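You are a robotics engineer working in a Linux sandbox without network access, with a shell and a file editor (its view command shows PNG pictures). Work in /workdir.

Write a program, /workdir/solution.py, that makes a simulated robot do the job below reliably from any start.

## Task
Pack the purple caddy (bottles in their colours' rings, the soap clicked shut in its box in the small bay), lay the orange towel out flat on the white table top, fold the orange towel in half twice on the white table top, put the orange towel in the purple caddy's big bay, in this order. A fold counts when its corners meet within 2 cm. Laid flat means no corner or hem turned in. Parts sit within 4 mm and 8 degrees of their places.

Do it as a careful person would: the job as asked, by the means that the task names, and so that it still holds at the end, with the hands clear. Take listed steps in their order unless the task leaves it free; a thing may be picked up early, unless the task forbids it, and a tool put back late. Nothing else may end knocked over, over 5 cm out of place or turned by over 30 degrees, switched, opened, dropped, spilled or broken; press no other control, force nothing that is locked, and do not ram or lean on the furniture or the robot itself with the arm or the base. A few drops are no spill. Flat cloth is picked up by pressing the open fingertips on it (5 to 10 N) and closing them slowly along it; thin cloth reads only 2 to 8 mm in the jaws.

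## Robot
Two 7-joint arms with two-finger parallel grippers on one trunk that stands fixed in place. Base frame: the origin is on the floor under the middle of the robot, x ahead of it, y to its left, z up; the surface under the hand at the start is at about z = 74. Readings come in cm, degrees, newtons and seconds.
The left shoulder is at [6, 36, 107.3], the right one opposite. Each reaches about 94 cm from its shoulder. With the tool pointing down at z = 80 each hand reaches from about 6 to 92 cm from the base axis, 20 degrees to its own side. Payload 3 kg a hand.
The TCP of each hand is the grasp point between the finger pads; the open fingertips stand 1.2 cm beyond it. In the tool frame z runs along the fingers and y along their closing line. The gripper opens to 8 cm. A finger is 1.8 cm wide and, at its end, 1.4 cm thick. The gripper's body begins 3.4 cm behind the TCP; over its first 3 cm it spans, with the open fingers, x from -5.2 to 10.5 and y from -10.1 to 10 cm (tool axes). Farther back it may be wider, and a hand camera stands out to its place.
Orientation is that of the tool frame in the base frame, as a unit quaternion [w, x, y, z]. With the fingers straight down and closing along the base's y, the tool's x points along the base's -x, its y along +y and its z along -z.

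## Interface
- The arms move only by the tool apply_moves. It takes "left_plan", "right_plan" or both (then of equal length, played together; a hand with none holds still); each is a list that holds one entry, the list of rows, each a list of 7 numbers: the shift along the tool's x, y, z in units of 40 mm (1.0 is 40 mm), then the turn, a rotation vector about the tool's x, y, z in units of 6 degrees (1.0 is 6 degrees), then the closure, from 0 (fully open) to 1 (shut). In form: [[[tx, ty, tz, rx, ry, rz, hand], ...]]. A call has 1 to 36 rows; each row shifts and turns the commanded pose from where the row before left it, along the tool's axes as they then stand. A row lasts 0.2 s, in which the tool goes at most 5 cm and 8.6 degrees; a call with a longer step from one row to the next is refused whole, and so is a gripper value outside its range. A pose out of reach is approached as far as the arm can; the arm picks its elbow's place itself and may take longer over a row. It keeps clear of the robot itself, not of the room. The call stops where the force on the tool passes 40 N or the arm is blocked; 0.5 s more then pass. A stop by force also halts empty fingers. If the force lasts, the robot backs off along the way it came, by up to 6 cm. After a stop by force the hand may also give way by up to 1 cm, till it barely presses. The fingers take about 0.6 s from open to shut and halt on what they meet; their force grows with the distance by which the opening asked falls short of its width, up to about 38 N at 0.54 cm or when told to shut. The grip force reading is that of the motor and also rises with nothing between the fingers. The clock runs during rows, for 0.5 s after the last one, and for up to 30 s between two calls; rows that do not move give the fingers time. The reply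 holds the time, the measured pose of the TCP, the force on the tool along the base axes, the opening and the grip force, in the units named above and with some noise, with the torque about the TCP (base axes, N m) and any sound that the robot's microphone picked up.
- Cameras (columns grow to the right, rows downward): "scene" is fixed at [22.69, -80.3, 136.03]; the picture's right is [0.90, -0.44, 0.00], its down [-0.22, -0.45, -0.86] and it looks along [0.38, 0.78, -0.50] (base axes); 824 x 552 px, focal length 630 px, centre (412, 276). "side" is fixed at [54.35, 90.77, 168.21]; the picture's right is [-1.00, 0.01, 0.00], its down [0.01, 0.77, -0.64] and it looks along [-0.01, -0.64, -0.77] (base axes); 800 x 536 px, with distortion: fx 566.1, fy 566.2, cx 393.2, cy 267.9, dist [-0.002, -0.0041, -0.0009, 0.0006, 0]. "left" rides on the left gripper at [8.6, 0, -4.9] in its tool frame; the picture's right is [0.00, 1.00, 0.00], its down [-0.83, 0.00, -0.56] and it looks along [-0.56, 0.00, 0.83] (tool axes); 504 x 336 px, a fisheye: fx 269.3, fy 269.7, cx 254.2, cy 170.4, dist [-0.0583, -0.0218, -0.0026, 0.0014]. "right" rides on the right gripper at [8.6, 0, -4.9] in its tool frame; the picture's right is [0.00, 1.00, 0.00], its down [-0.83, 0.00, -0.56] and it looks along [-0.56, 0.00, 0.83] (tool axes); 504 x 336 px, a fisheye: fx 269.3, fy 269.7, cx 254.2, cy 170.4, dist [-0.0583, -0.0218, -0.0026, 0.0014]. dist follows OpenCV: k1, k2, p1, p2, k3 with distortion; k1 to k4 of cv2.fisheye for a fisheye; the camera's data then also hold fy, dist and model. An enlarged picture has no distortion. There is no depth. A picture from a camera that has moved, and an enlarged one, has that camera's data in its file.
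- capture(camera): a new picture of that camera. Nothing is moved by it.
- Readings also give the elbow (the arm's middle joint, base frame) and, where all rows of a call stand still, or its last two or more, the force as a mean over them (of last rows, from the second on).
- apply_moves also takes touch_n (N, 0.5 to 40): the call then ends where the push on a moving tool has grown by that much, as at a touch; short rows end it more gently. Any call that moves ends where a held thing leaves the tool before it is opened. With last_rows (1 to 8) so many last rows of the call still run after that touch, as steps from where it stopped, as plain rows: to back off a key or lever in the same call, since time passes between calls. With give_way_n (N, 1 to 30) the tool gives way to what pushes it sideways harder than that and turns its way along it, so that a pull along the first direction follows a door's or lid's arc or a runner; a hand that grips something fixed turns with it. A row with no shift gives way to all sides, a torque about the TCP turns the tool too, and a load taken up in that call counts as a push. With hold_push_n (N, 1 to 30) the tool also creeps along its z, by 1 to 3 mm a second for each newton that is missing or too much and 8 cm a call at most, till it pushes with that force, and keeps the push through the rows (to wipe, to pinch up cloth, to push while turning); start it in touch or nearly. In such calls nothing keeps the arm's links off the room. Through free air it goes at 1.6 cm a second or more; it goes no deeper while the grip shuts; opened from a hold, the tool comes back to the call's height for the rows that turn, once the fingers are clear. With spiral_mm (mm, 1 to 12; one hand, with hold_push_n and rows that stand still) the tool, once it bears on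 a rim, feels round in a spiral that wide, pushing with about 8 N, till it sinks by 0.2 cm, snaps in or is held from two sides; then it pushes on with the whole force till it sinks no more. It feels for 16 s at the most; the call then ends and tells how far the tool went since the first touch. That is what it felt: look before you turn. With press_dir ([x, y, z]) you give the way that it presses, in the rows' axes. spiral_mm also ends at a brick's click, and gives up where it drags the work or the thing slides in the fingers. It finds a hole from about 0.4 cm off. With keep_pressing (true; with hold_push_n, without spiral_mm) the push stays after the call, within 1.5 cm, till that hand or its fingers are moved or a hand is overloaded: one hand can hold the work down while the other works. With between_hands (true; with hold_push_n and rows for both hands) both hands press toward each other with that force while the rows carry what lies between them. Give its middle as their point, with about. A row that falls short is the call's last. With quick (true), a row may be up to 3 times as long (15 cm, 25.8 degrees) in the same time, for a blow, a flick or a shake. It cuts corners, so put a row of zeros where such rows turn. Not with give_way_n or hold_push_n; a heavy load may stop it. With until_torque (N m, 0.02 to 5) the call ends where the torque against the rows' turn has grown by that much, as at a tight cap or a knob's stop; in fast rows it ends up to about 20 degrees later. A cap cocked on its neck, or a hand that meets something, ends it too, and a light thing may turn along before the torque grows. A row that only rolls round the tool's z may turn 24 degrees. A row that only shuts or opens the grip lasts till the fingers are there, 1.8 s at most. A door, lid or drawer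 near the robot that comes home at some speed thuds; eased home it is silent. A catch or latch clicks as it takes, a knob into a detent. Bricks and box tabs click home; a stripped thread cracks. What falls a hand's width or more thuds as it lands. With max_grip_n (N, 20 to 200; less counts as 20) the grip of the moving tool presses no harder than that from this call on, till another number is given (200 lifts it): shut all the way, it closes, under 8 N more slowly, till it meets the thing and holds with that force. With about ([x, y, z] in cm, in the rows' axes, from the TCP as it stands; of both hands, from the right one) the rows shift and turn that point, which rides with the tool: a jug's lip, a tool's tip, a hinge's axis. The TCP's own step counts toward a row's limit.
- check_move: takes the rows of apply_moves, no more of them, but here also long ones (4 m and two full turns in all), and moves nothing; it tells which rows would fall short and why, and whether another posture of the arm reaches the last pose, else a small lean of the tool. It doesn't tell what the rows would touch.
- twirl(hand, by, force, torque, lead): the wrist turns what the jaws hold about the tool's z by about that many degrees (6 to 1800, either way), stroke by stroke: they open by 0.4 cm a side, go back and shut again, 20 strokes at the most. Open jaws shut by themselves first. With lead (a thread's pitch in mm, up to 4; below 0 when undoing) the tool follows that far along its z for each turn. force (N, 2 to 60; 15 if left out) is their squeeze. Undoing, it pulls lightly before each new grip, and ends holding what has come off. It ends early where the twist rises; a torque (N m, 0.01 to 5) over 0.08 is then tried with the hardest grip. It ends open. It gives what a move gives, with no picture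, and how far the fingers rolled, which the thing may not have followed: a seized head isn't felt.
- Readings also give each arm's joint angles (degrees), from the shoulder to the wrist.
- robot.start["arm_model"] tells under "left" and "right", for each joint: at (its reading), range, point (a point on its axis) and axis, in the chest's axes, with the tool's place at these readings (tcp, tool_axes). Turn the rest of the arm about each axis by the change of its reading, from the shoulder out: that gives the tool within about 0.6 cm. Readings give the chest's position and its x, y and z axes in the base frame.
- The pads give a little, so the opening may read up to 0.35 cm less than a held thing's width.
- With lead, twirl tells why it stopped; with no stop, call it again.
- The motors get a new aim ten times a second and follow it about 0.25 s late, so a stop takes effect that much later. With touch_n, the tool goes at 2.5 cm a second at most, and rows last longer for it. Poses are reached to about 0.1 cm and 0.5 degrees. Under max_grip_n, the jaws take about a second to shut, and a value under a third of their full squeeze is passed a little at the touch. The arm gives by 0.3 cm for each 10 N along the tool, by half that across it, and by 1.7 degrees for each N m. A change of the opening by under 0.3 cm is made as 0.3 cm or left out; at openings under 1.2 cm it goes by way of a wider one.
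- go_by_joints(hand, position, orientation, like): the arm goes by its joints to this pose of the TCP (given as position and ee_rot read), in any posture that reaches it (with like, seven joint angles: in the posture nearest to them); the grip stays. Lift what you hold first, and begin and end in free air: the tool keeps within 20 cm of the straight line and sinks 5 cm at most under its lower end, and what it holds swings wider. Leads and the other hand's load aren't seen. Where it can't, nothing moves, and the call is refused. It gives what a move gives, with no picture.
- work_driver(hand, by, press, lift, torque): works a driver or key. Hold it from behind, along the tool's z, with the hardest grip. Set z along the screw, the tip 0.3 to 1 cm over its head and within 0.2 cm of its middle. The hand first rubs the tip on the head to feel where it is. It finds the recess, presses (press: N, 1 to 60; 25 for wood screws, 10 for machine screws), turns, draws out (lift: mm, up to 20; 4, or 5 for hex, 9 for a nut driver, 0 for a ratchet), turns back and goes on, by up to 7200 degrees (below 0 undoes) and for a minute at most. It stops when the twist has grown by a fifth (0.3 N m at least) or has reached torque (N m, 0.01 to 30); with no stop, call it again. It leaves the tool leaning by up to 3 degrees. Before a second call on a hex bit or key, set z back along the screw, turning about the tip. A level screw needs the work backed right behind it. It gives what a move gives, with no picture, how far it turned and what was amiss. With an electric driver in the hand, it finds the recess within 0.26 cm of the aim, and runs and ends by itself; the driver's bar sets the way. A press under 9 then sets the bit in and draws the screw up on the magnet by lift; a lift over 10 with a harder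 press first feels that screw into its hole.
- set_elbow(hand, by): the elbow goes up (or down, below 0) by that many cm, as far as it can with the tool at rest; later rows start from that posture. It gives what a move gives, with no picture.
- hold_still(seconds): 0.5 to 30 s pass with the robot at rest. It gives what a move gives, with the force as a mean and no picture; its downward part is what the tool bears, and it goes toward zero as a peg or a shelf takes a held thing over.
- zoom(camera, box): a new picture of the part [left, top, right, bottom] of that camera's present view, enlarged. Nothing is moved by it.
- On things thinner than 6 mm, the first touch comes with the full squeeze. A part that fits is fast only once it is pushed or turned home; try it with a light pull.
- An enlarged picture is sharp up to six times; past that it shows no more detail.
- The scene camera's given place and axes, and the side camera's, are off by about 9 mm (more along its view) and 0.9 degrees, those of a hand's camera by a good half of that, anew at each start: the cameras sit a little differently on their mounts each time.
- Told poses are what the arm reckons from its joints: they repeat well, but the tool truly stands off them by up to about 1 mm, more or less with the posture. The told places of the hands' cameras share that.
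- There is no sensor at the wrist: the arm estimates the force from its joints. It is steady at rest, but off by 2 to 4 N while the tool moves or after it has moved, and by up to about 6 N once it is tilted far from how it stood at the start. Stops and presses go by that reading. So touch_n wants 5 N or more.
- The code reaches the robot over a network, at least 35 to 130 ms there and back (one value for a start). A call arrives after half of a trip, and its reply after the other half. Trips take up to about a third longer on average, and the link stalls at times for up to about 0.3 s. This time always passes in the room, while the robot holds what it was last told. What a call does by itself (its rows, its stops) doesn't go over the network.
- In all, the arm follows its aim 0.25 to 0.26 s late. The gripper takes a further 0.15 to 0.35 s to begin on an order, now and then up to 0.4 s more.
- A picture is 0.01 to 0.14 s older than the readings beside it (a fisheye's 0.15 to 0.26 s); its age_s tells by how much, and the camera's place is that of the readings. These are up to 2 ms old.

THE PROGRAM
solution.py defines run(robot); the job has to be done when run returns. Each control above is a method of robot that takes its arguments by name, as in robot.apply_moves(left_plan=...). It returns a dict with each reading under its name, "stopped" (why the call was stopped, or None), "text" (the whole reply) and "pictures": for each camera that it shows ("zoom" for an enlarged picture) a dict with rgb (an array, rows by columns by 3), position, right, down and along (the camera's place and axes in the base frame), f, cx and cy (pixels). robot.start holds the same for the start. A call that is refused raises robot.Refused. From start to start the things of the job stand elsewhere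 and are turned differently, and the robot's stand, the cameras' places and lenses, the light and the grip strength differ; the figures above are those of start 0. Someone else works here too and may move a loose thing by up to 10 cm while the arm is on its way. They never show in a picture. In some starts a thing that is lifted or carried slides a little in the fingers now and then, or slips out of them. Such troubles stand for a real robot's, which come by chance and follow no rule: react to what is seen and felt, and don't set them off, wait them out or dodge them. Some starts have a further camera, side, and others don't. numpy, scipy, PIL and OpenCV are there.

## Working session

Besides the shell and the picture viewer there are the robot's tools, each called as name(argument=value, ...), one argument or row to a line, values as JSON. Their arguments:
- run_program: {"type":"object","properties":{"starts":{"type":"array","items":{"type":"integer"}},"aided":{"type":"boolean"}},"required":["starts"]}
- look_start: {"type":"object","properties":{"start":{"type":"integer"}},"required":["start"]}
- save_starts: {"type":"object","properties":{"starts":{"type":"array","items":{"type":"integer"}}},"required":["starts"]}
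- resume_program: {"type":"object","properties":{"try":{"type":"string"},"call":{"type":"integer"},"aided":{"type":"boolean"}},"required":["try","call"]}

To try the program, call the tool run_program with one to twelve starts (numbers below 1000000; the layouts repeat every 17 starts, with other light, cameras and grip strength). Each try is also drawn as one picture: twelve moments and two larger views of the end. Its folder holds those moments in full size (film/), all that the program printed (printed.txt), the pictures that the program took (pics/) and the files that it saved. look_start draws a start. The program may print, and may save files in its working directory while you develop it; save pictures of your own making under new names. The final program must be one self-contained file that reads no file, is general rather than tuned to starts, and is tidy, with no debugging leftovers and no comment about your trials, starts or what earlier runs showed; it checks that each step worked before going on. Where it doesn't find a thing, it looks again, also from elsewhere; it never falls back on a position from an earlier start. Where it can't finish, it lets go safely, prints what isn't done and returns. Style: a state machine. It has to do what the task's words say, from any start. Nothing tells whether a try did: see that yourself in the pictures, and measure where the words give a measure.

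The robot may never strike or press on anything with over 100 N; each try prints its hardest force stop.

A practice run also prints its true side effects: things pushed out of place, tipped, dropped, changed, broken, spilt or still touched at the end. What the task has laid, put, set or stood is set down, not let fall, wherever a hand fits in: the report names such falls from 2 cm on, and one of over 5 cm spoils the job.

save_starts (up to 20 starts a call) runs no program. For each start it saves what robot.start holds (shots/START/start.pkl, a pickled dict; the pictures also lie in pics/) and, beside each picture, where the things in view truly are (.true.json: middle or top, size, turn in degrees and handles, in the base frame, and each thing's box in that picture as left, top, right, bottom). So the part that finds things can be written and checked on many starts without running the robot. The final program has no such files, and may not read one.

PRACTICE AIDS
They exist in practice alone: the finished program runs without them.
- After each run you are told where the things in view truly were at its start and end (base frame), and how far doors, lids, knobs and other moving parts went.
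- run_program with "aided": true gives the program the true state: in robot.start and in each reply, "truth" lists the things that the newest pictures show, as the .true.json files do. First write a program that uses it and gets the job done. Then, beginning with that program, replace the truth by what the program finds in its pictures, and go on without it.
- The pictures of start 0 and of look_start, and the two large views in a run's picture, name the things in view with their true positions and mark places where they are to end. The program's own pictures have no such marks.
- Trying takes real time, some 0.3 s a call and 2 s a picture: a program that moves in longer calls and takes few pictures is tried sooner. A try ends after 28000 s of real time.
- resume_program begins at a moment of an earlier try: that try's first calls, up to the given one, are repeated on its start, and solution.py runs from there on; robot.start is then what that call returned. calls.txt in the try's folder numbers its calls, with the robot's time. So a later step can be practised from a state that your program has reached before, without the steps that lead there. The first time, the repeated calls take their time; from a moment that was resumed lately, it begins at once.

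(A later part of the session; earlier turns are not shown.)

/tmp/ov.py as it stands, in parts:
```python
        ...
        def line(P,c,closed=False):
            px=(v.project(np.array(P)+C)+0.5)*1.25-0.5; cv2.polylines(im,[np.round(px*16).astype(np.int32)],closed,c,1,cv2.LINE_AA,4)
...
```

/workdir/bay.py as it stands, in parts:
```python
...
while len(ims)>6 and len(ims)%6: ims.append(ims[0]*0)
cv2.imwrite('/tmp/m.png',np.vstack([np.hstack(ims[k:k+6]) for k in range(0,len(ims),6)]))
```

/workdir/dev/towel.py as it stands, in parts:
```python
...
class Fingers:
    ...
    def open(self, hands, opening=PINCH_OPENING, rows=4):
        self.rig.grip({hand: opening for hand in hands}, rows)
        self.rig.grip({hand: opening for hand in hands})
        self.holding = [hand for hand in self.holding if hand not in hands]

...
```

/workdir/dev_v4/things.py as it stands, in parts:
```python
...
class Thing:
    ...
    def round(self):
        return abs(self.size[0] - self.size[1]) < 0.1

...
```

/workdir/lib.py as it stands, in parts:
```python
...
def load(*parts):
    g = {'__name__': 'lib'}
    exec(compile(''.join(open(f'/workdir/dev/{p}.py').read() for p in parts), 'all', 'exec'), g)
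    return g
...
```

```bash
cd /workdir; sed -n 250,296p dev/towel.py; cat dev/hands.py dev/world.py
```

```text
            bow = max(cloth.gap(left.p + s * length * along) for s in np.linspace(0.1, 0.9, 9))
            if 39.0 < length < 48.0 and square and bow < 4.0 and self.pose_for("left", left) and self.pose_for("right", right):
                hems.append((bow - length, {"left": left, "right": right}))
        return min(hems, key=lambda hem: hem[0])[1] if hems else None

    def begin(self, cloth):
        """Takes a long hem if the towel lies nearly open, or else the tip that is most like a corner, or else its middle."""
        fingers, hem = self.fingers, self.free_hem(cloth) if cloth.share > 0.7 and not self.by_hem else None
        shunned = cloth.border.mean(axis=0) if self.bunch is None else self.bunch
        self.way, self.clean, self.bunch, self.by_hem = None, dict.fromkeys(HANDS, False), None, hem is not None
        log('   tips', [(tip.p, tip.fill) for tip in cloth.tips()], 'hem', hem and [t.p for t in hem.values()])  # DBG
        if hem is not None:
            self.take(hem)
            self.way = -np.sign(hem["left"].inward[0] + hem["right"].inward[0])
            return

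        def doubt(option):
            hand, tip = option
            strain = abs(norm(tip.p - SHOULDER[hand][:2]) - 55.0)
            return tip.fill + 0.2 * (tip.fill < 0.19) - 0.01 * min(norm(tip.p - shunned), 15.0) + 0.001 * strain
        turns = (0.0, 180.0)
        options = [(hand, tip) for tip in cloth.tips() for hand in HANDS if self.pose_for(hand, tip, turns)]
        if options:
            hand, tip = min(options, key=doubt)
            fingers.travel({OTHER[hand]: fingers.aside(OTHER[hand])})
            self.take({hand: tip}, turns)
        else:
            fingers.take_anywhere(cloth)

    def abandon(self):
        """Sets the towel down, to be taken by another tip."""
        self.bunch = self.fingers.set_down()

    def trail(self):
        """Draws the towel over the table with one hand and takes the trailing corner with the other."""
        fingers, holder, self.way = self.fingers, self.fingers.holding[0], None
        free, (start, way) = OTHER[holder], fingers.draw(TRAILING)
        fingers.travel({free: Pose(at(start - 2.0 * way, 100.0), heading(way))})
        tips = sorted(fingers.look(free).tips(), key=lambda tip: tip.p @ way + 20.0 * tip.fill)
        spans = [(self.rig.aim[holder].p[:2] - tip.p) @ way for tip in tips]
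        log('   trailing', [(tip.p, tip.fill) for tip in tips], spans)  # DBG
        for tip, span in zip(tips, spans):
            if span > max(LEAST_SPAN, spans[0] - 5.0) and self.pose_for(free, tip):
                return self.take({free: tip})
        self.abandon()

    def abreast(self, x, z, gap):


# --------------------------------------------------------------- the hands

GATE = {h: Pose(np.array([30.0, 48.0 * SIDE[h], 110.0]), 10.0 * SIDE[h]) for h in HANDS}
PARK = {h: Pose(np.array([18.0, 70.0 * SIDE[h], 110.0]), 30.0 * SIDE[h]) for h in HANDS}
FREE_Z = 93.0                 # an empty hand passes over everything at this height


class Hands:
    """Moves over the table, and taking and setting down rigid things."""

    def __init__(self, rig, world):
        self.rig, self.world = rig, world
        self.loads = {}               # hand: the thing that it holds

    def over_table(self, pose):
        """The nearest pose in which the hand can turn without passing the table's left edge."""
        return replace(pose, p=np.minimum(pose.p, [np.inf, self.world.high[1] - 9.0, np.inf]))

    def route(self, hand, goal):
        """Up, round and down to the goal."""
        start = self.rig.aim[hand]
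        across = arc(hand, self.over_table(start), self.over_table(goal), 8)
        return [pose.at_height(max(pose.p[2], FREE_Z)) for pose in [start] + across + [goal]] + [goal]

    def travel(self, hand, goal):
        rig = self.rig
        if self.parked(hand):
            rig.go({hand: GATE[hand]})
        if abs(rig.arms[hand].posture(rig.aim[hand]) - rig.joints(hand)).max() > 60.0:
            rig.go({hand: self.route(hand, self.home(hand))})
            rig.untwist(hand)
        rig.go({hand: self.route(hand, goal)})

    def home(self, hand):
        """A pose high over the table's near side in which the arm is at ease."""
        y = np.clip(self.rig.aim[hand].p[1], *sorted((SIDE[hand] * 5.0, SIDE[hand] * 45.0)))
        return Pose(np.array([45.0, min(y, self.world.high[1] - 18.0), 106.0]))

    def parked(self, hand):
        return norm(self.rig.aim[hand].p - PARK[hand].p) < 10.0

    def park(self, hand):
        if not self.parked(hand):
            self.travel(hand, GATE[hand])
            self.rig.go({hand: PARK[hand]})

    def take_turn(self, hand):
        self.park(OTHER[hand])

    def take(self, name, plan_for):
        """Grips the thing, following it if it has been moved; returns the transfer that it was taken for."""
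        rig, world = self.rig, self.world
        for _ in range(5):
            thing = world.loose[name]
            plan = plan_for(thing)
            hand, load = plan.hand, Load.of(thing, plan.take)
            log('take', name, hand, 'score', plan.score, plan.take.p, plan.take.yaw, plan.take.lean, '->', plan.put.p, plan.put.yaw, plan.put.lean)  # DBG
            self.take_turn(hand)
            rig.opening[hand] = FULL_OPENING
            self.travel(hand, plan.take.at_height(max(thing.hull[:, 2].max() + 6.5, 86.0)))
            found = world.follow(rig.look(hand), name, 12.0)
            report(rig, found, 'before the grip')  # DBG
            if found is None:
                raise Setback(f"the {name} is not where it was")
            in_place = norm(found.centre - thing.centre) < 1.0 and (thing.round or abs(wrap(found.yaw - thing.yaw, 180.0)) < 10.0)
            if in_place and self.grasp(hand, found, load.pose_for(found, plan.take)):
                self.loads[hand] = load
                del world.loose[name]
                return plan
            self.let_go(hand)
        raise Setback(f"the {name} does not let itself be taken")

    def grasp(self, hand, thing, pose):
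        """Feels the open fingers down round the thing and shuts them; tells whether they hold it."""
        rig, width = self.rig, grip_width(thing, pose)
        rig.opening[hand] = width + PLAY_TO_TAKE
        rig.go({hand: pose.at_height(thing.hull[:, 2].max() + TIP + 1.0)})
        if rig.move({hand: pose}, 0.5, touch_n=8.0):
            st(rig, 'MISS met something', [hand])  # DBG
            return False
        rig.settle(hand, pose)
        rig.grip({hand: 0.0})
        st(rig, 'gripped' if abs(rig.width(hand) - width) < 0.4 else 'MISS', [hand])  # DBG
        return abs(rig.width(hand) - width) < 0.4

    def check_grip(self, hand, width, name):
        if abs(self.rig.width(hand) - width) > 0.4:
            raise Setback(f"the jaws read {self.rig.width(hand):.1f} cm, not {width:.1f}, round the {name}")

    def carry(self, hand, goal, margin=1.8):
        """Lifts the load clear of all that is on its way and brings it to hover over the goal."""
        rig, load, width = self.rig, self.loads[hand], self.rig.width(hand)
        start, goal = rig.aim[hand], unwound(hand, goal)
        spin = goal.yaw - start.yaw
        ends = [self.over_table(pose) if abs(spin) > 15.0 else pose for pose in (start, goal)]
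        way = self.world.low_way(hand, load.thing, ends[0].p[:2], ends[1].p[:2])
        shares = np.linspace(0.0, 1.0, max(len(way), 2 + int(abs(spin) / 7.0)))
        way = np.array([np.interp(shares, np.linspace(0.0, 1.0, len(way)), column) for column in way.T]).T
        poses = [start] + [replace(start.spun(s * spin), p=at(xy, start.p[2])) for s, xy in zip(shares, way)] + [goal]
        poses = [start] + [a.toward(b, s) for a, b in zip(poses, poses[1:])
                           for s in np.linspace(0.0, 1.0, 2 + int(norm(b.p[:2] - a.p[:2]) / 3.0 + norm(b.lean - a.lean) / 8.0))[1:]]
        obstacles = self.world.obstacles()
        clouds = [np.vstack([hand_points(pose, width), load.at(pose).hull]) for pose in poses]
        height = margin + max(pose.p[2] + (obstacles.ground(cloud, 1.5) - cloud[:, 2]).max() for pose, cloud in zip(poses, clouds))
        log('   carry', len(poses), 'height', height - start.p[2])  # DBG
        rig.go({hand: [pose.at_height(height) for pose in poses]}, 2.5)
        self.check_grip(hand, width, load.thing.name)

    def lower(self, hand, pose, force=8.0, margin=1.8):
        """Carries the load over its place and feels it down; returns by how much it stayed too high."""
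        rig, width = self.rig, self.rig.width(hand)
        self.carry(hand, pose, margin)
        rig.settle(hand, pose.at_height(rig.aim[hand].p[2]))
        for _ in range(3):
            rig.move({hand: rig.aim[hand].at_height(pose.p[2] - 0.4)}, 0.3, touch_n=force)
            st(rig, 'lowered', [hand])  # DBG
            if rig.pose(hand).p[2] - pose.p[2] < 0.9:
                break
        self.check_grip(hand, width, self.loads[hand].thing.name)
        return rig.pose(hand).p[2] - pose.p[2]

    def release(self, hand):
        """Opens the fingers and draws them up; returns the thing where it was left."""
        rig = self.rig
        thing = self.loads.pop(hand).at(rig.pose(hand))
        rig.grip({hand: max(grip_width(thing, rig.pose(hand)), rig.width(hand)) + PLAY_TO_LEAVE})
        rig.go({hand: rig.aim[hand].at_height(max(thing.hull[:, 2].max() + 6.5, 86.0))}, 3.0)
        rig.opening[hand] = FULL_OPENING
        return thing

    def let_go(self, hand):
        """Sets down what the hand may still hold, on a free spot, and leaves the hand open and clear."""
        rig, world = self.rig, self.world
        if hand in self.loads:
            load = self.loads[hand]
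            thing = load.at(rig.aim[hand])
            if rig.width(hand) > 1.5:
                spot = world.free_spots(thing, thing.centre)[0]
                pose = load.pose_for(thing.on_table(), rig.aim[hand]) if thing.R[2, 2] > 0.8 else rig.aim[hand]
                pose = pose.moved(at(spot - thing.centre, TABLE_Z - load.at(pose).hull[:, 2].min()))
                self.lower(hand, pose, 6.0, 3.0)
            world.loose[thing.name] = self.release(hand)
        elif rig.aim[hand].p[2] < FREE_Z:
            rig.grip({hand: rig.width(hand) + 1.0})
            rig.go({hand: rig.aim[hand].at_height(FREE_Z)}, 3.0)
        rig.opening[hand] = FULL_OPENING

    def poke(self, thing):
        """Brings a hand over the thing; returns it and its pose with the fingertips on the thing's top."""
        obstacles, top = self.world.obstacles(thing.name), at(thing.centre, thing.hull[:, 2].max() + TIP)

        def ease(option):
            hand, pose = option
            room = min(reach_margin(hand, pose.raised(6.0)), obstacles.clearance(hand_points(pose, 1.0)), 1.5)
            return room - 0.5 * self.parked(hand) - 0.001 * abs(wrap(pose.yaw - self.rig.aim[hand].yaw))
        hand, pose = max(((hand, leaned_out(hand, top, thing.yaw + spin)) for hand in HANDS
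                          for spin in np.arange(0.0, 360.0, 45.0)), key=lambda option: ease(option) - 0.1 * norm(option[1].lean))
        self.take_turn(hand)
        if norm(self.rig.aim[hand].p - pose.p) > 8.0 or abs(wrap(pose.yaw - self.rig.aim[hand].yaw)) > 10.0:
            self.travel(hand, pose.raised(6.0))
        return hand, pose

    def drag(self, thing):
        """Draws a thing that is hemmed in toward free room, with the fingertips pressed on its top."""
        rig = self.rig
        pull = 5.0 * unit(at(self.world.free_spots(thing, (thing.centre + HANDY) / 2)[0] - thing.centre, 0.0))
        hand, pose = self.poke(thing)
        rig.opening[hand] = 1.0
        rig.go({hand: [pose.raised(5.0), pose.raised(2.0)]}, 1.0)
        if rig.move({hand: pose.raised(-2.0)}, 0.3, touch_n=6.0):
            rig.move({hand: [rig.aim[hand].raised(-0.1), rig.aim[hand].moved(pull - 0.1 * UP)]}, 0.4, touch_n=15.0)


# --------------------------------------------------------------- the table

HANDY = np.array([48.0, 0.0, TABLE_Z])       # both hands reach this part of the table with ease


class World:
    """Where the table and the things on it were last seen."""

    def __init__(self):
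        self.low, self.high = np.array([15.0, -90.0]), np.array([115.0, 90.0])
        self.caddy = None
        self.rings = {}               # colour: place in the caddy
        self.loose = {}               # name: thing that is not in its place yet
        self.packed = {}              # name: thing that is in the caddy
        self.towel = []               # clouds of points round the towel

    def goal(self, thing):
        """The thing as it is to stand in the end."""
        if thing.round:
            return thing.standing(self.caddy.place(self.rings[thing.colour]), 0.0)
        if thing.name == BOX.name:
            return thing.standing(self.caddy.place(SMALL_BAY), self.caddy.yaw + 90.0)
        box = self.loose[BOX.name]
        return thing.standing(box.place(UP * (SOAP_SEAT if thing.name == SOAP.name else LID_SEAT)), box.yaw)

    def things(self, *but):
        every = list(self.loose.values()) + [self.goal(thing) for thing in self.packed.values()]
        return [thing for thing in every if thing.name not in but]

    def lookalikes(self, thing):
        """What else has this thing's colour and is not right under or over it."""
        rings = [Thing("ring", colour, RING, p=self.caddy.place(place)) for colour, place in self.rings.items()]
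        return [other for other in self.things(thing.name) + rings
                if other.colour == thing.colour and norm((other.centre - thing.centre)[:2]) > 2.0]

    def obstacles(self, *but):
        clouds = [self.caddy.place(part) for part in CADDY_PARTS]
        for thing in self.things(*but):
            clouds += [thing.points] if thing.cap is None else [thing.points, thing.place(thing.cap)]
        return Obstacles(clouds + self.towel, self.high[1])

    def grid(self, cell):
        """Places all over the table, and how far each is from its edge."""
        x, y = (np.arange(low + cell, high - cell, cell) for low, high in zip(self.low, self.high))
        places = lattice(x, y).reshape(len(x), len(y), 2)
        return places, np.minimum(places - self.low, self.high - places).min(axis=2)

    def free_spots(self, thing, near):
        """Places on the table with room round them, those close to `near` first."""
        places, inside = self.grid(3.0)
        spots = places[inside > 7.0]
        gaps = self.obstacles(thing.name).beside(spots).min(axis=1).clip(max=10.0)
        cost = np.linalg.norm(spots - near[:2], axis=1) - 3.0 * gaps
        return [at(spots[k], TABLE_Z) for k in np.argsort(cost) if gaps[k] > thing.size[0] / 2 + 2.0]

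    def low_way(self, hand, thing, start, end):
        """A way for a carried thing that keeps off the table's edge and goes round what it would have to pass over."""
        places, inside = self.grid(2.0)
        ground = self.obstacles().ground(places.reshape(-1, 2), thing.size[0] / 2 + 2.5).reshape(inside.shape)
        spokes = places - SHOULDER[hand][:2]
        radius, across = np.linalg.norm(spokes, axis=2), -SIDE[hand] * np.degrees(np.arctan2(spokes[..., 1], spokes[..., 0]))
        strain = np.maximum.reduce([radius - 74.0, 29.0 - radius, across - 64.0, 0.0 * radius])
        return cheapest_way(places, 0.8 * (ground - TABLE_Z) + 0.3 * (8.0 - inside).clip(0.0) + 3.0 * strain, start, end)

    def transfer(self, thing, goal):
        """The next step toward the goal: all the way, or to a stop from where a hand can go on. None if there is none."""
        if not thing.upright:
            return self.righting(thing)
        into_box = thing.name in (SOAP.name, LID.name)
        round_thing, round_goal = self.obstacles(thing.name), self.obstacles(thing.name, BOX.name * into_box)
        direct = best_transfer(thing, goal, round_thing, round_goal, PITCHES[:5])
        if direct is not None and direct.score > 0.5:
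            return direct
        options = [] if direct is None else [(direct.score + 1.0, direct)]
        for spot in self.free_spots(thing, HANDY)[:24:2]:
            for yaw in (0.0,) if thing.round else (0.0, 90.0, 45.0, 135.0):
                stop = thing.standing(spot, yaw)
                second = best_transfer(stop, goal, round_thing, round_goal, PITCHES[:3])
                first = second and best_transfer(thing, stop, round_thing, round_thing)
                if first and norm(spot - thing.p) + abs(wrap(yaw - thing.yaw, 180.0)) * (not thing.round) > 5.0:
                    options.append((min(first.score, second.score) + 0.1 * (first.score + second.score), first))
            if options and max(score for score, _ in options) > 3.0:
                break
        return max(options, key=lambda option: option[0])[1] if options else None

    def can_take(self, thing):
        obstacles = self.obstacles(thing.name)
        return any(best_hold(hand, thing, pitch, PLAY_TO_TAKE, obstacles)[0] > 0.0
                   for hand in HANDS for pitch in (0.0, -20.0, 20.0))

    def righting(self, thing):
        """The step that stands a fallen thing up, or that first lays a bottle where there is room for that."""
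        obstacles = self.obstacles(thing.name)
        spots = self.free_spots(thing, (thing.centre + 2.0 * HANDY) / 3.0)[:120:4]
        stops = [(thing.standing(spot, thing.yaw), RIGHTING_PITCHES) for spot in spots]
        if thing.round:
            stops += [(thing.lying(spot + UP * thing.size[0] / 2, yaw), (-90.0, 90.0))
                      for spot in spots[:6] for yaw in (180.0, 90.0, -90.0)]
        ways = (best_transfer(thing, stop, obstacles, obstacles, pitches) for stop, pitches in stops)
        return next((way for way in ways if way is not None and way.score > 0.5), None)

    def follow(self, view, name, reach, load=None):
        """Looks for a loose thing within reach of its last place and notes the new one; None if it is not seen."""
        thing = self.loose[name]
        hiders = self.lookalikes(thing) + ([load] if load else [])
        allowed = 0.27 if thing.p[2] > TABLE_Z + 0.3 else 0.17          # its colour shines on the walls of a bay
        for span in sorted({2.0, reach}):
            for outline in outlines(view, thing, span, hiders)[:2]:
                found, misfit = fitted(thing, [outline])
                if norm(found.p - thing.p) > 1.0 or misfit > 0.08:
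                    found, misfit = min((found, misfit), fitted_any_way_round(found, [outline]), key=lambda fit: fit[1])
                log('   follow', name, 'whole', outline.whole, 'misfit', misfit, 'moved', found.p - thing.p)  # DBG
                if misfit < allowed and outline.whole > (0.3 if norm(found.p - thing.p) < 1.0 else 0.9):
                    self.loose[name] = found
                    return found
        return None

    def off_place(self, thing, views, witnesses=1):
        """How far the thing is from its goal, where so many views have to show it. A ring leaves no play."""
        goal = self.goal(thing)
        log('   shown', thing.name, [shown_share(view, goal) for view in views])  # DBG
        if np.mean(sorted(shown_share(view, goal) for view in views)[-witnesses:]) < 0.72:
            return np.inf
        if thing.round:
            return 0.0
        seen = [outline for view in views for outline in outlines(view, goal, 2.0, self.lookalikes(goal))[:1]]
        found, misfit = fitted(goal, seen) if seen else (goal, np.inf)
        log('   placed', thing.name, [len(o.normals) for o in seen], misfit, found.p - goal.p, wrap(found.yaw - goal.yaw))  # DBG
        return np.inf if misfit > 0.25 or abs(wrap(found.yaw - goal.yaw, 180.0)) > 6.0 else norm(found.p - goal.p)
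```

```bash
cd /workdir; ls runs/112_start77/pics | head -8; ls runs/112_start77/pics | wc -l; ls runs/112_start77/film; grep -l "fan" runs/112_start77/pics/*.json | head; grep -n -i "fan" runs/112_start77/calls.txt | head; tail -5 runs/112_start77/calls.txt | cut -c1-300; cat runs/112_start77/printed.txt
```

```text
000_left.json
000_left.png
000_right.json
000_right.png
000_scene.json
000_scene.png
000_side.json
000_side.png
176
00_0s.png
01_40s.png
02_99s.png
03_141s.png
04_225s.png
05_315s.png
06_504s.png
07_700s.png
08_870s.png
09_1000s.png
10_1065s.png
11_1141s.png
525 1134.0 s apply_moves
526 1138.6 s apply_moves
527 1139.9 s go_by_joints
528 1140.9 s hold_still
529 1141.0 s capture
The job is done.
```

View /workdir/runs/112_start77/film.png

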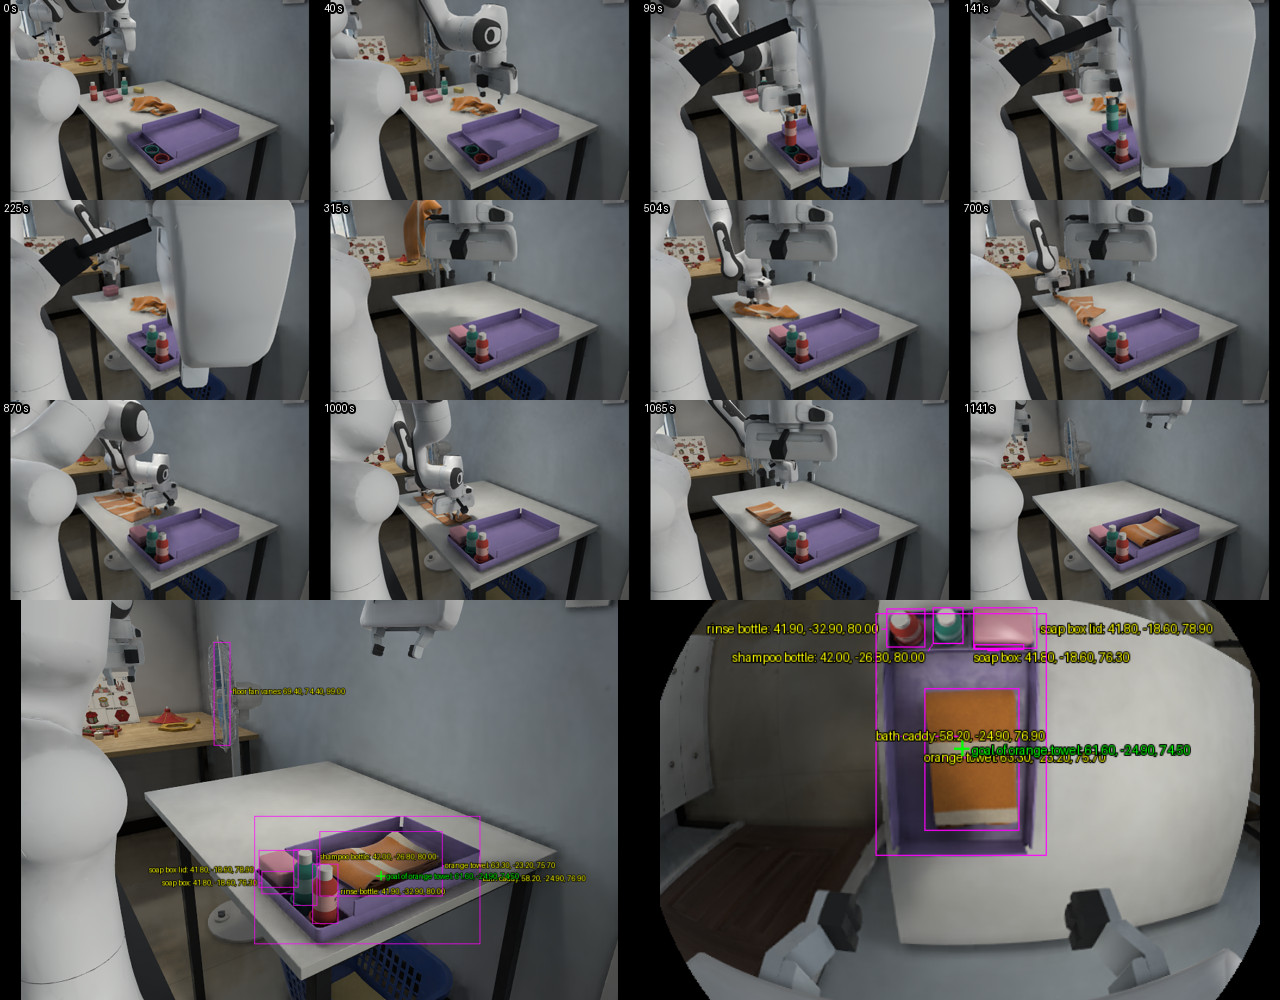

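```bash
cd /workdir; python3 - <<'EOF'
import cv2,glob,numpy as np
fs=sorted(glob.glob('runs/112_start77/film/*.png'))
ims=[]
for f in fs:
    im=cv2.imread(f); h,w=im.shape[:2]
    c=im[0:int(h*.75),int(w*.15):int(w*.5)].copy(); c=cv2.resize(c,(260,375)); cv2.putText(c,f.split('/')[-1][:-4],(2,14),0,.5,(0,255,255),1); ims.append(c)
print(h,w)
cv2.imwrite('/tmp/m.png',np.vstack([np.hstack(ims[:6]),np.hstack(ims[6:])]))
EOF
grep -h "floor fan" -r runs/*/film.txt 2>/dev/null | head -1
```

```text
400 640
```

View /tmp/m.png

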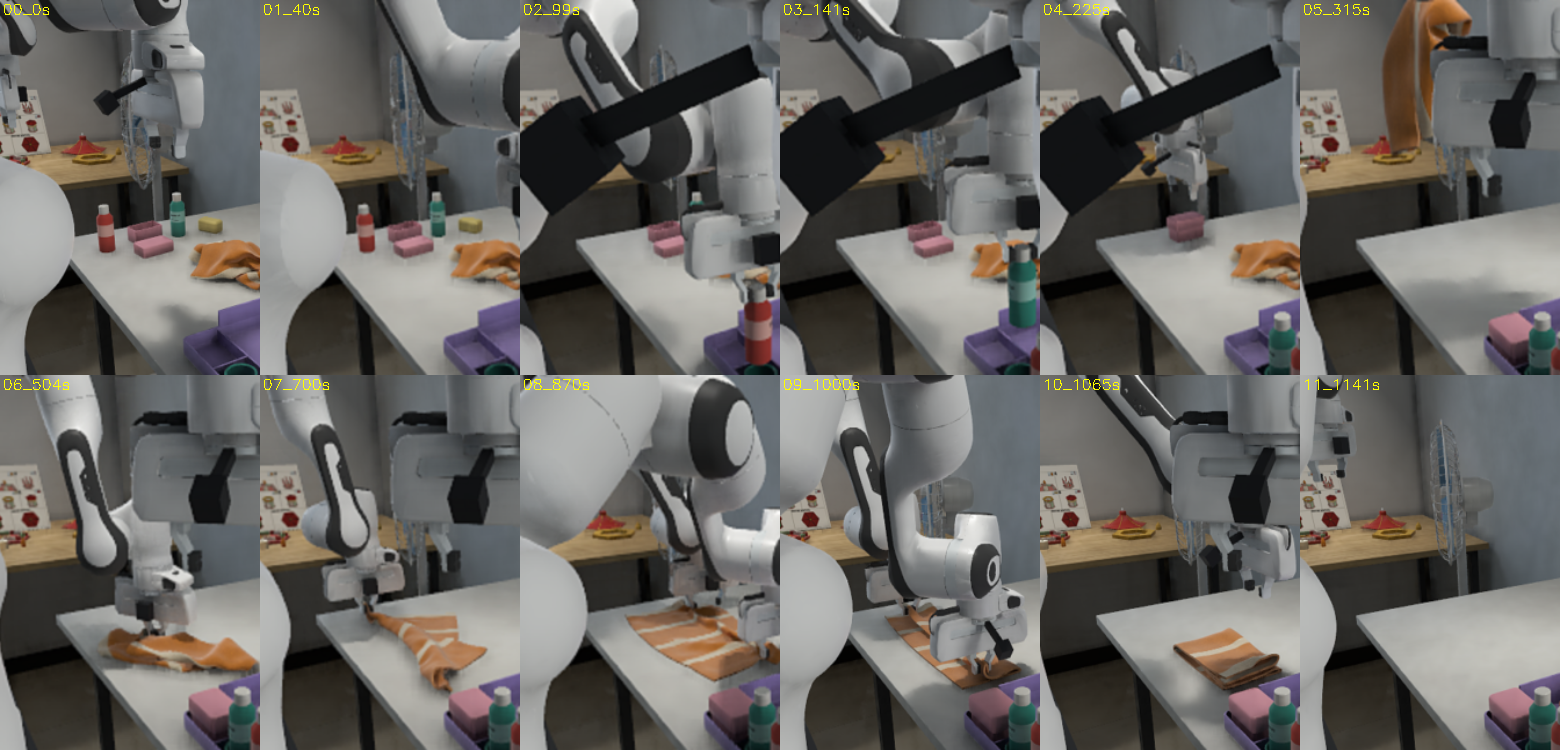

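```bash
cd /workdir; python3 - <<'EOF'
import cv2,glob,numpy as np
fs=sorted(glob.glob('runs/112_start77/film/*.png'))
ims=[]
for f in [fs[i] for i in (0,1,2,3,4,5,11)]:
    im=cv2.imread(f)
    c=im[30:200,195:255].copy(); c=cv2.resize(c,None,fx=3.6,fy=3.6,interpolation=cv2.INTER_CUBIC); cv2.line(c,(130,0),(130,620),(0,255,0),1); cv2.putText(c,f.split('/')[-1][:-4],(2,14),0,.5,(0,255,255),1); ims.append(c)
cv2.imwrite('/tmp/m.png',np.hstack(ims))
EOF
sed -n 1,75p runs/112_start77/calls.txt | tr '\n' ';'; cat dev/survey.py | sed -n 1,110p
```

```text
1 3.0 s apply_moves;2 4.0 s hold_still;3 4.1 s capture;4 7.0 s apply_moves;5 8.1 s hold_still;6 8.1 s capture;7 11.1 s apply_moves;8 12.2 s hold_still;9 12.2 s capture;10 15.2 s apply_moves;11 16.2 s hold_still;12 16.2 s capture;13 22.3 s apply_moves;14 24.0 s apply_moves;15 27.0 s apply_moves;16 28.0 s hold_still;17 28.1 s capture;18 34.3 s apply_moves;19 35.3 s hold_still;20 35.4 s capture;21 39.9 s apply_moves;22 41.0 s hold_still;23 41.0 s capture;24 49.5 s apply_moves;25 51.4 s apply_moves;26 53.1 s apply_moves;27 57.7 s apply_moves;28 58.7 s hold_still;29 58.8 s capture;30 63.4 s apply_moves;31 65.2 s go_by_joints;32 69.8 s apply_moves;33 70.8 s hold_still;34 70.9 s capture;35 75.5 s apply_moves;36 76.5 s hold_still;37 76.6 s capture;38 83.6 s apply_moves;39 84.7 s hold_still;40 84.7 s capture;41 86.0 s apply_moves;42 87.8 s apply_moves;43 88.5 s apply_moves;44 89.2 s apply_moves;45 91.1 s apply_moves;46 98.9 s apply_moves;47 100.8 s apply_moves;48 101.9 s hold_still;49 101.9 s capture;50 103.7 s apply_moves;51 104.4 s apply_moves;52 105.2 s apply_moves;53 109.3 s apply_moves;54 110.0 s apply_moves;55 111.0 s apply_moves;56 112.1 s apply_moves;57 113.2 s hold_still;58 113.2 s capture;59 119.5 s apply_moves;60 120.5 s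 hold_still;61 120.6 s capture;62 121.9 s apply_moves;63 123.6 s apply_moves;64 124.4 s apply_moves;65 125.1 s apply_moves;66 126.3 s apply_moves;67 134.1 s apply_moves;68 137.8 s apply_moves;69 138.8 s hold_still;70 138.9 s capture;71 141.3 s apply_moves;72 142.0 s apply_moves;73 149.8 s apply_moves;74 150.5 s apply_moves;75 151.9 s apply_moves;

# ------------------------------------------------------------- looking round

class Survey:
    """Finds the table and what is on it with the cameras on the hands."""

    def __init__(self, rig, world, hands):
        self.rig, self.world, self.hands = rig, world, hands

    def overview(self, hand, x, y):
        self.hands.travel(hand, Pose(np.array([x, y, 112.0]), 0.0, np.array([-12.0, 0.0])))
        return self.rig.look(hand)

    def sweep(self, hand, y):
        return [self.overview(hand, x, y) for x in (43.0, 63.0)]

    def find_caddy(self, views):
        """Notes the caddy, the way round that it stands and which ring is where."""
        world, best = self.world, 0.3
        for caddy, _ in candidates(views, [CADDY], world.low, world.high)[:2]:
            for flip in (0.0, 180.0):
                caddy = caddy.nudged(np.r_[np.zeros(5), flip])
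                for places in (RING_PLACES, RING_PLACES[::-1]):
                    rings = {bottle.colour: place for bottle, place in zip(BOTTLES, places)}
                    shown = np.mean([max(ring_at(view, colour, caddy.place(place + UP * RING_HEIGHT), 2.0)[1]
                                         for view in views) for colour, place in rings.items()])
                    log('  caddy', caddy.p, caddy.yaw, 'rings', shown)  # DBG
                    if shown > best:
                        best, world.caddy, world.rings = shown, caddy, rings
        return world.caddy is not None

    def find_loose(self, views, makes):
        """Notes where these things stand; returns those that the views do not show."""
        world = self.world
        for make in makes:
            world.loose.pop(make.name, None)
        for colour in {make.colour for make in makes}:
            wanted = [make for make in makes if make.colour == colour]
            found = candidates(views, wanted, world.low, world.high, world.lookalikes(wanted[0]))[:len(wanted)]
            if len(found) == len(wanted):
                found.sort(key=lambda entry: -unevenness(entry[1], entry[0]))
                log('  found', colour, [(thing.p, thing.yaw, unevenness(view, thing)) for thing, view in found])  # DBG
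                for make, (thing, _) in zip(wanted, found):
                    world.loose[make.name] = make.standing(thing.p, thing.yaw)
        return [make for make in makes if make.name not in world.loose]

    def find_towel(self, views):
        """Notes the room that the towel takes up."""
        charts = [Chart(view, self.world.low, self.world.high, 0.4, UP * (TABLE_Z + 1.5)) for view in views]
        patches = [(chart, part) for chart in charts for part in chart.parts(chart.mask("orange"), 5.0, 60.0)[:1]]
        whole = [(chart, part) for chart, part in patches if not (chart.grown(part, 1.0) & ~chart.seen).any()]
        if patches:
            border = np.vstack([chart.border(part) for chart, part in (whole[:1] or patches)])
            core = (border + border.mean(axis=0)) / 2
            self.world.towel = [np.array([at(xy, TABLE_Z + z) for xy in ring]) for ring, z in ((border, 4.5), (core, 9.5))]

    def circle(self, hand, middle):
        """Views of a place from three sides."""
        self.hands.take_turn(hand)
        spoke, views = middle[:2] - SHOULDER[hand][:2], []
        middle = SHOULDER[hand][:2] + unit(spoke) * np.clip(norm(spoke), 42.0, 66.0)
        for yaw, shift, z in ((75.0, -7.0, 96.0), (-85.0, 2.0, 102.0), (-170.0, -3.0, 95.0)):
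            xy = np.minimum(middle + [0.0, shift], [np.inf, self.world.high[1] - 12.0])
            self.hands.travel(hand, Pose(at(xy, z), heading(spoke) + SIDE[hand] * yaw))
            views.append(self.rig.look(hand))
        return views

    def calibrate(self, hand, views, middle):
        """Views the place from several sides to learn how the camera sits on the hand; returns the things refitted."""
        world = self.world
        views += self.circle(hand, middle)
        things = [world.caddy] + list(world.loose.values())
        sightings = {thing: [outline for view in views for outline in outlines(view, thing, 3.0, world.lookalikes(thing))[:1]]
                     for thing in things}
        self.rig.mounts[hand], things, misfit = calibrated({thing: seen for thing, seen in sightings.items() if seen})
        for view in views:
            view.remount(self.rig.mounts[hand])
        log('mount', hand, self.rig.mounts[hand], 'misfit', misfit, [len(s) for s in sightings.values()])  # DBG
        if misfit > 0.08:
            raise Setback(f"the views of the {hand} camera do not agree")
        return {thing.name: thing for thing in things}

    def first_look(self):
        rig, world = self.rig, self.world
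        lanes = {"left": rig.aim["left"].p[1] - 8.0, "right": rig.aim["right"].p[1] - 15.0}
        views = {hand: self.sweep(hand, lanes[hand]) for hand in HANDS}
        for shift in (-20.0, -40.0, None):
            if self.find_caddy(views["right"] + views["left"]):
                break
            if shift is None:
                raise Setback("the caddy is not to be seen")
            views["right"] += self.sweep("right", max(lanes["right"] + shift, -65.0))
        world.low, world.high = table_round(views["left"] + views["right"], world.caddy)
        makes = BOTTLES + [SOAP, BOX, LID]
        if self.find_loose(views["left"] + views["right"], makes):
            self.search(makes)
        self.find_towel(views["right"] + views["left"])
        world.caddy = self.calibrate("right", views["right"], world.caddy.place([-10.0, 0.0, 0.0]))[CADDY.name]
        middle = np.mean([thing.p for thing in world.loose.values()], axis=0)
        found = self.calibrate("left", views["left"], middle)
        world.loose.update({name: thing for name, thing in found.items() if name in world.loose})
        world.low, world.high = table_round(views["left"] + views["right"], world.caddy)
        log('table', world.low - world.caddy.p[:2], world.high - world.caddy.p[:2], world.rings)  # DBG

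    def search(self, makes):
        """Looks over the table, lane by lane, till all these things are found."""
        world, views = self.world, []
        for hand, y in (("left", world.high[1] - 20.0), ("right", world.caddy.p[1] + 22.0),
                        ("left", world.high[1] - 32.0), ("right", world.caddy.p[1])):
```

View /tmp/m.png

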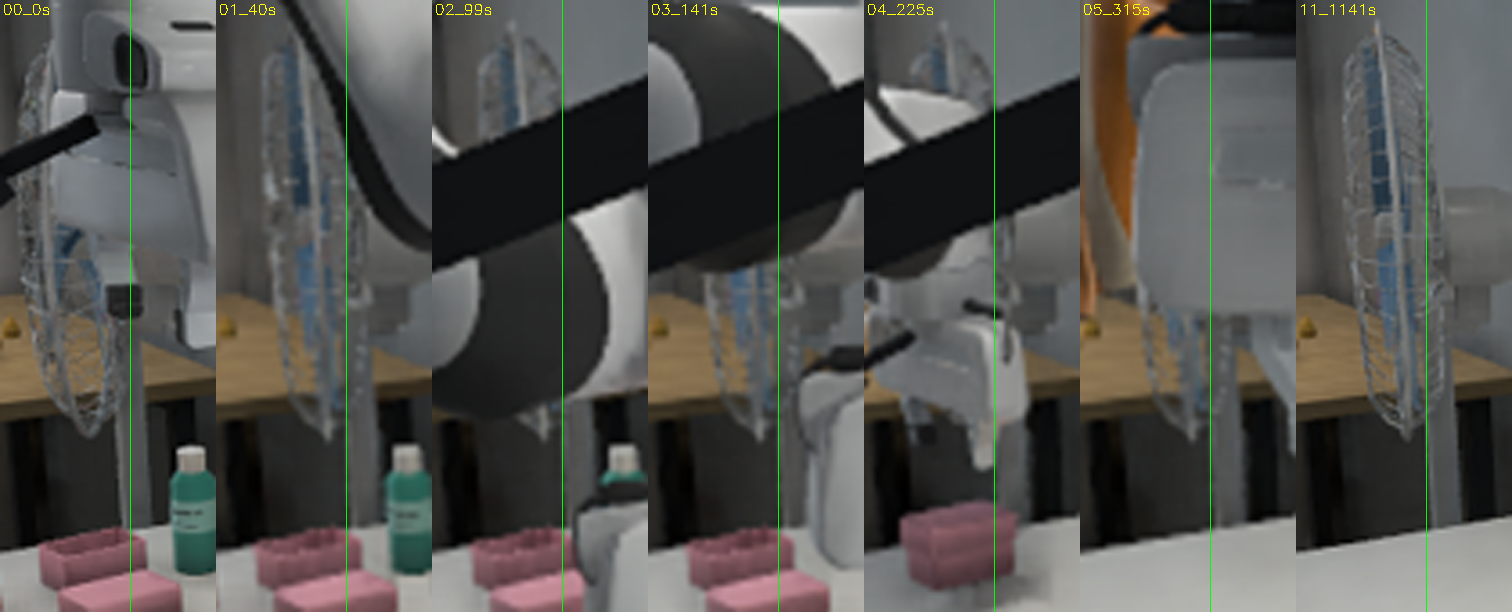

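```bash
cd /workdir; python3 - <<'EOF'
import pickle,glob,json,numpy as np
for s in sorted(int(p.split('/')[-1]) for p in glob.glob('shots/*') if p.split('/')[-1].isdigit()):
    st=pickle.load(open(f'shots/{s}/start.pkl','rb'))
    T={}
    for f in glob.glob(f'shots/{s}/**/*.true.json',recursive=True):
        d=json.load(open(f)); d=d if isinstance(d,list) else d.get('things',d)
        for t in d: T[t['name']]=t
    c=T.get('bath caddy',{}).get('centre')
    fan=T.get('floor fan vanes',{}).get('centre')
    print(s,s%17,st['left_position'],st['right_position'],c,fan,'left-edge',c and round(st['left_position'][1]-c[1]-78.5,1), 'right-cy', c and round(st['right_position'][1]-c[1],1))
EOF
for i in 0 1 2 3 4 5 6 7 8 9; do ls runs/112_start77/pics/00${i}_*.json 2>/dev/null; done | head -20; python3 - <<'EOF'
import json,glob
for f in sorted(glob.glob('/workdir/runs/112_start77/pics/*.json'))[:14]:
    d=json.load(open(f)); print(f.split('/')[-1], d.get('position'))
EOF
```

```text
0 0 [41.58, 46.13, 103.33] [53.94, -0.32, 103.11] [58.0, -20.0, 76.9] None left-edge -12.4 right-cy 19.7
1 1 [56.57, 20.02, 101.63] [65.59, -23.22, 102.34] [58.0, -40.0, 76.9] [68.8, 61.9, 99.0] left-edge -18.5 right-cy 16.8
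2 2 [52.77, 27.69, 107.11] [64.38, -16.16, 98.48] [53.0, -35.0, 76.9] [63.8, 66.8, 99.0] left-edge -15.8 right-cy 18.8
3 3 [56.82, 15.63, 99.79] [55.51, -35.89, 102.29] [73.0, -45.0, 76.9] None left-edge -17.9 right-cy 9.1
4 4 [59.41, 19.92, 107.73] [55.91, -30.72, 99.78] [58.0, -40.0, 76.9] [68.8, 61.9, 99.0] left-edge -18.6 right-cy 9.3
5 5 [64.59, 26.56, 108.41] [51.98, -19.5, 102.16] [58.0, -40.0, 76.9] [68.8, 61.8, 99.0] left-edge -11.9 right-cy 20.5
6 6 [46.0, 28.11, 105.56] [59.83, -20.33, 109.3] [68.0, -30.0, 76.9] None left-edge -20.4 right-cy 9.7
7 7 [50.43, 34.41, 104.63] [57.8, -13.58, 100.67] [63.0, -25.0, 76.9] None left-edge -19.1 right-cy 11.4
8 8 [54.16, 32.8, 105.39] [56.19, -14.06, 101.77] [63.0, -35.0, 76.9] [73.8, 66.9, 99.0] left-edge -10.7 right-cy 20.9
9 9 [54.29, 39.19, 106.58] [51.4, -11.8, 109.37] [58.0, -25.0, 76.9] [68.8, 76.9, 99.0] left-edge -14.3 right-cy 13.2
10 10 [63.95, 16.5, 102.33] [47.26, -29.5, 99.43] [48.0, -50.0, 76.9] [58.8, 51.9, 99.0] left-edge -12.0 right-cy 20.5
11 11 [51.21, 27.8, 106.56] [60.31, -28.41, 98.96] [53.0, -35.0, 76.9] [63.8, 66.8, 99.0] left-edge -15.7 right-cy 6.6
12 12 [58.07, 30.32, 105.2] [53.54, -22.37, 108.54] [63.0, -35.0, 76.9] [73.8, 66.8, 99.0] left-edge -13.2 right-cy 12.6
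13 13 [54.71, 23.51, 105.45] [57.9, -18.75, 109.34] [58.0, -40.0, 76.9] [68.8, 61.9, 99.0] left-edge -15.0 right-cy 21.2
14 14 [56.63, 34.31, 104.59] [54.98, -13.23, 99.72] [53.0, -30.0, 76.9] [63.8, 71.9, 99.0] left-edge -14.2 right-cy 16.8
15 15 [62.52, 30.95, 106.77] [52.62, -18.34, 108.21] [48.0, -40.0, 76.9] [58.8, 61.8, 99.0] left-edge -7.5 right-cy 21.7
16 16 [58.66, 23.97, 107.9] [60.25, -24.1, 105.2] [53.0, -35.0, 76.9] [63.8, 66.9, 99.0] left-edge -19.5 right-cy 10.9
runs/112_start77/pics/000_left.json
runs/112_start77/pics/000_right.json
runs/112_start77/pics/000_scene.json
runs/112_start77/pics/000_side.json
runs/112_start77/pics/003_left.json
runs/112_start77/pics/007_left.json
000_left.json [20.31, 71.22, 106.6]
000_right.json [32.33, -5.18, 110.17]
000_scene.json [7.75, -82.2, 119.23]
000_side.json [84.97, -63.57, 171.64]
003_left.json [35.66, 63.29, 118.58]
007_left.json [55.58, 62.99, 118.97]
011_right.json [35.7, -20.23, 118.18]
014_right.json [55.77, -20.24, 118.15]
021_right.json [44.82, -24.45, 100.54]
025_right.json [50.38, -30.85, 106.53]
029_right.json [57.25, -26.94, 99.51]
037_left.json [54.76, 21.8, 100.89]
044_left.json [55.83, 47.62, 106.9]
048_left.json [65.23, 35.78, 99.88]
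```

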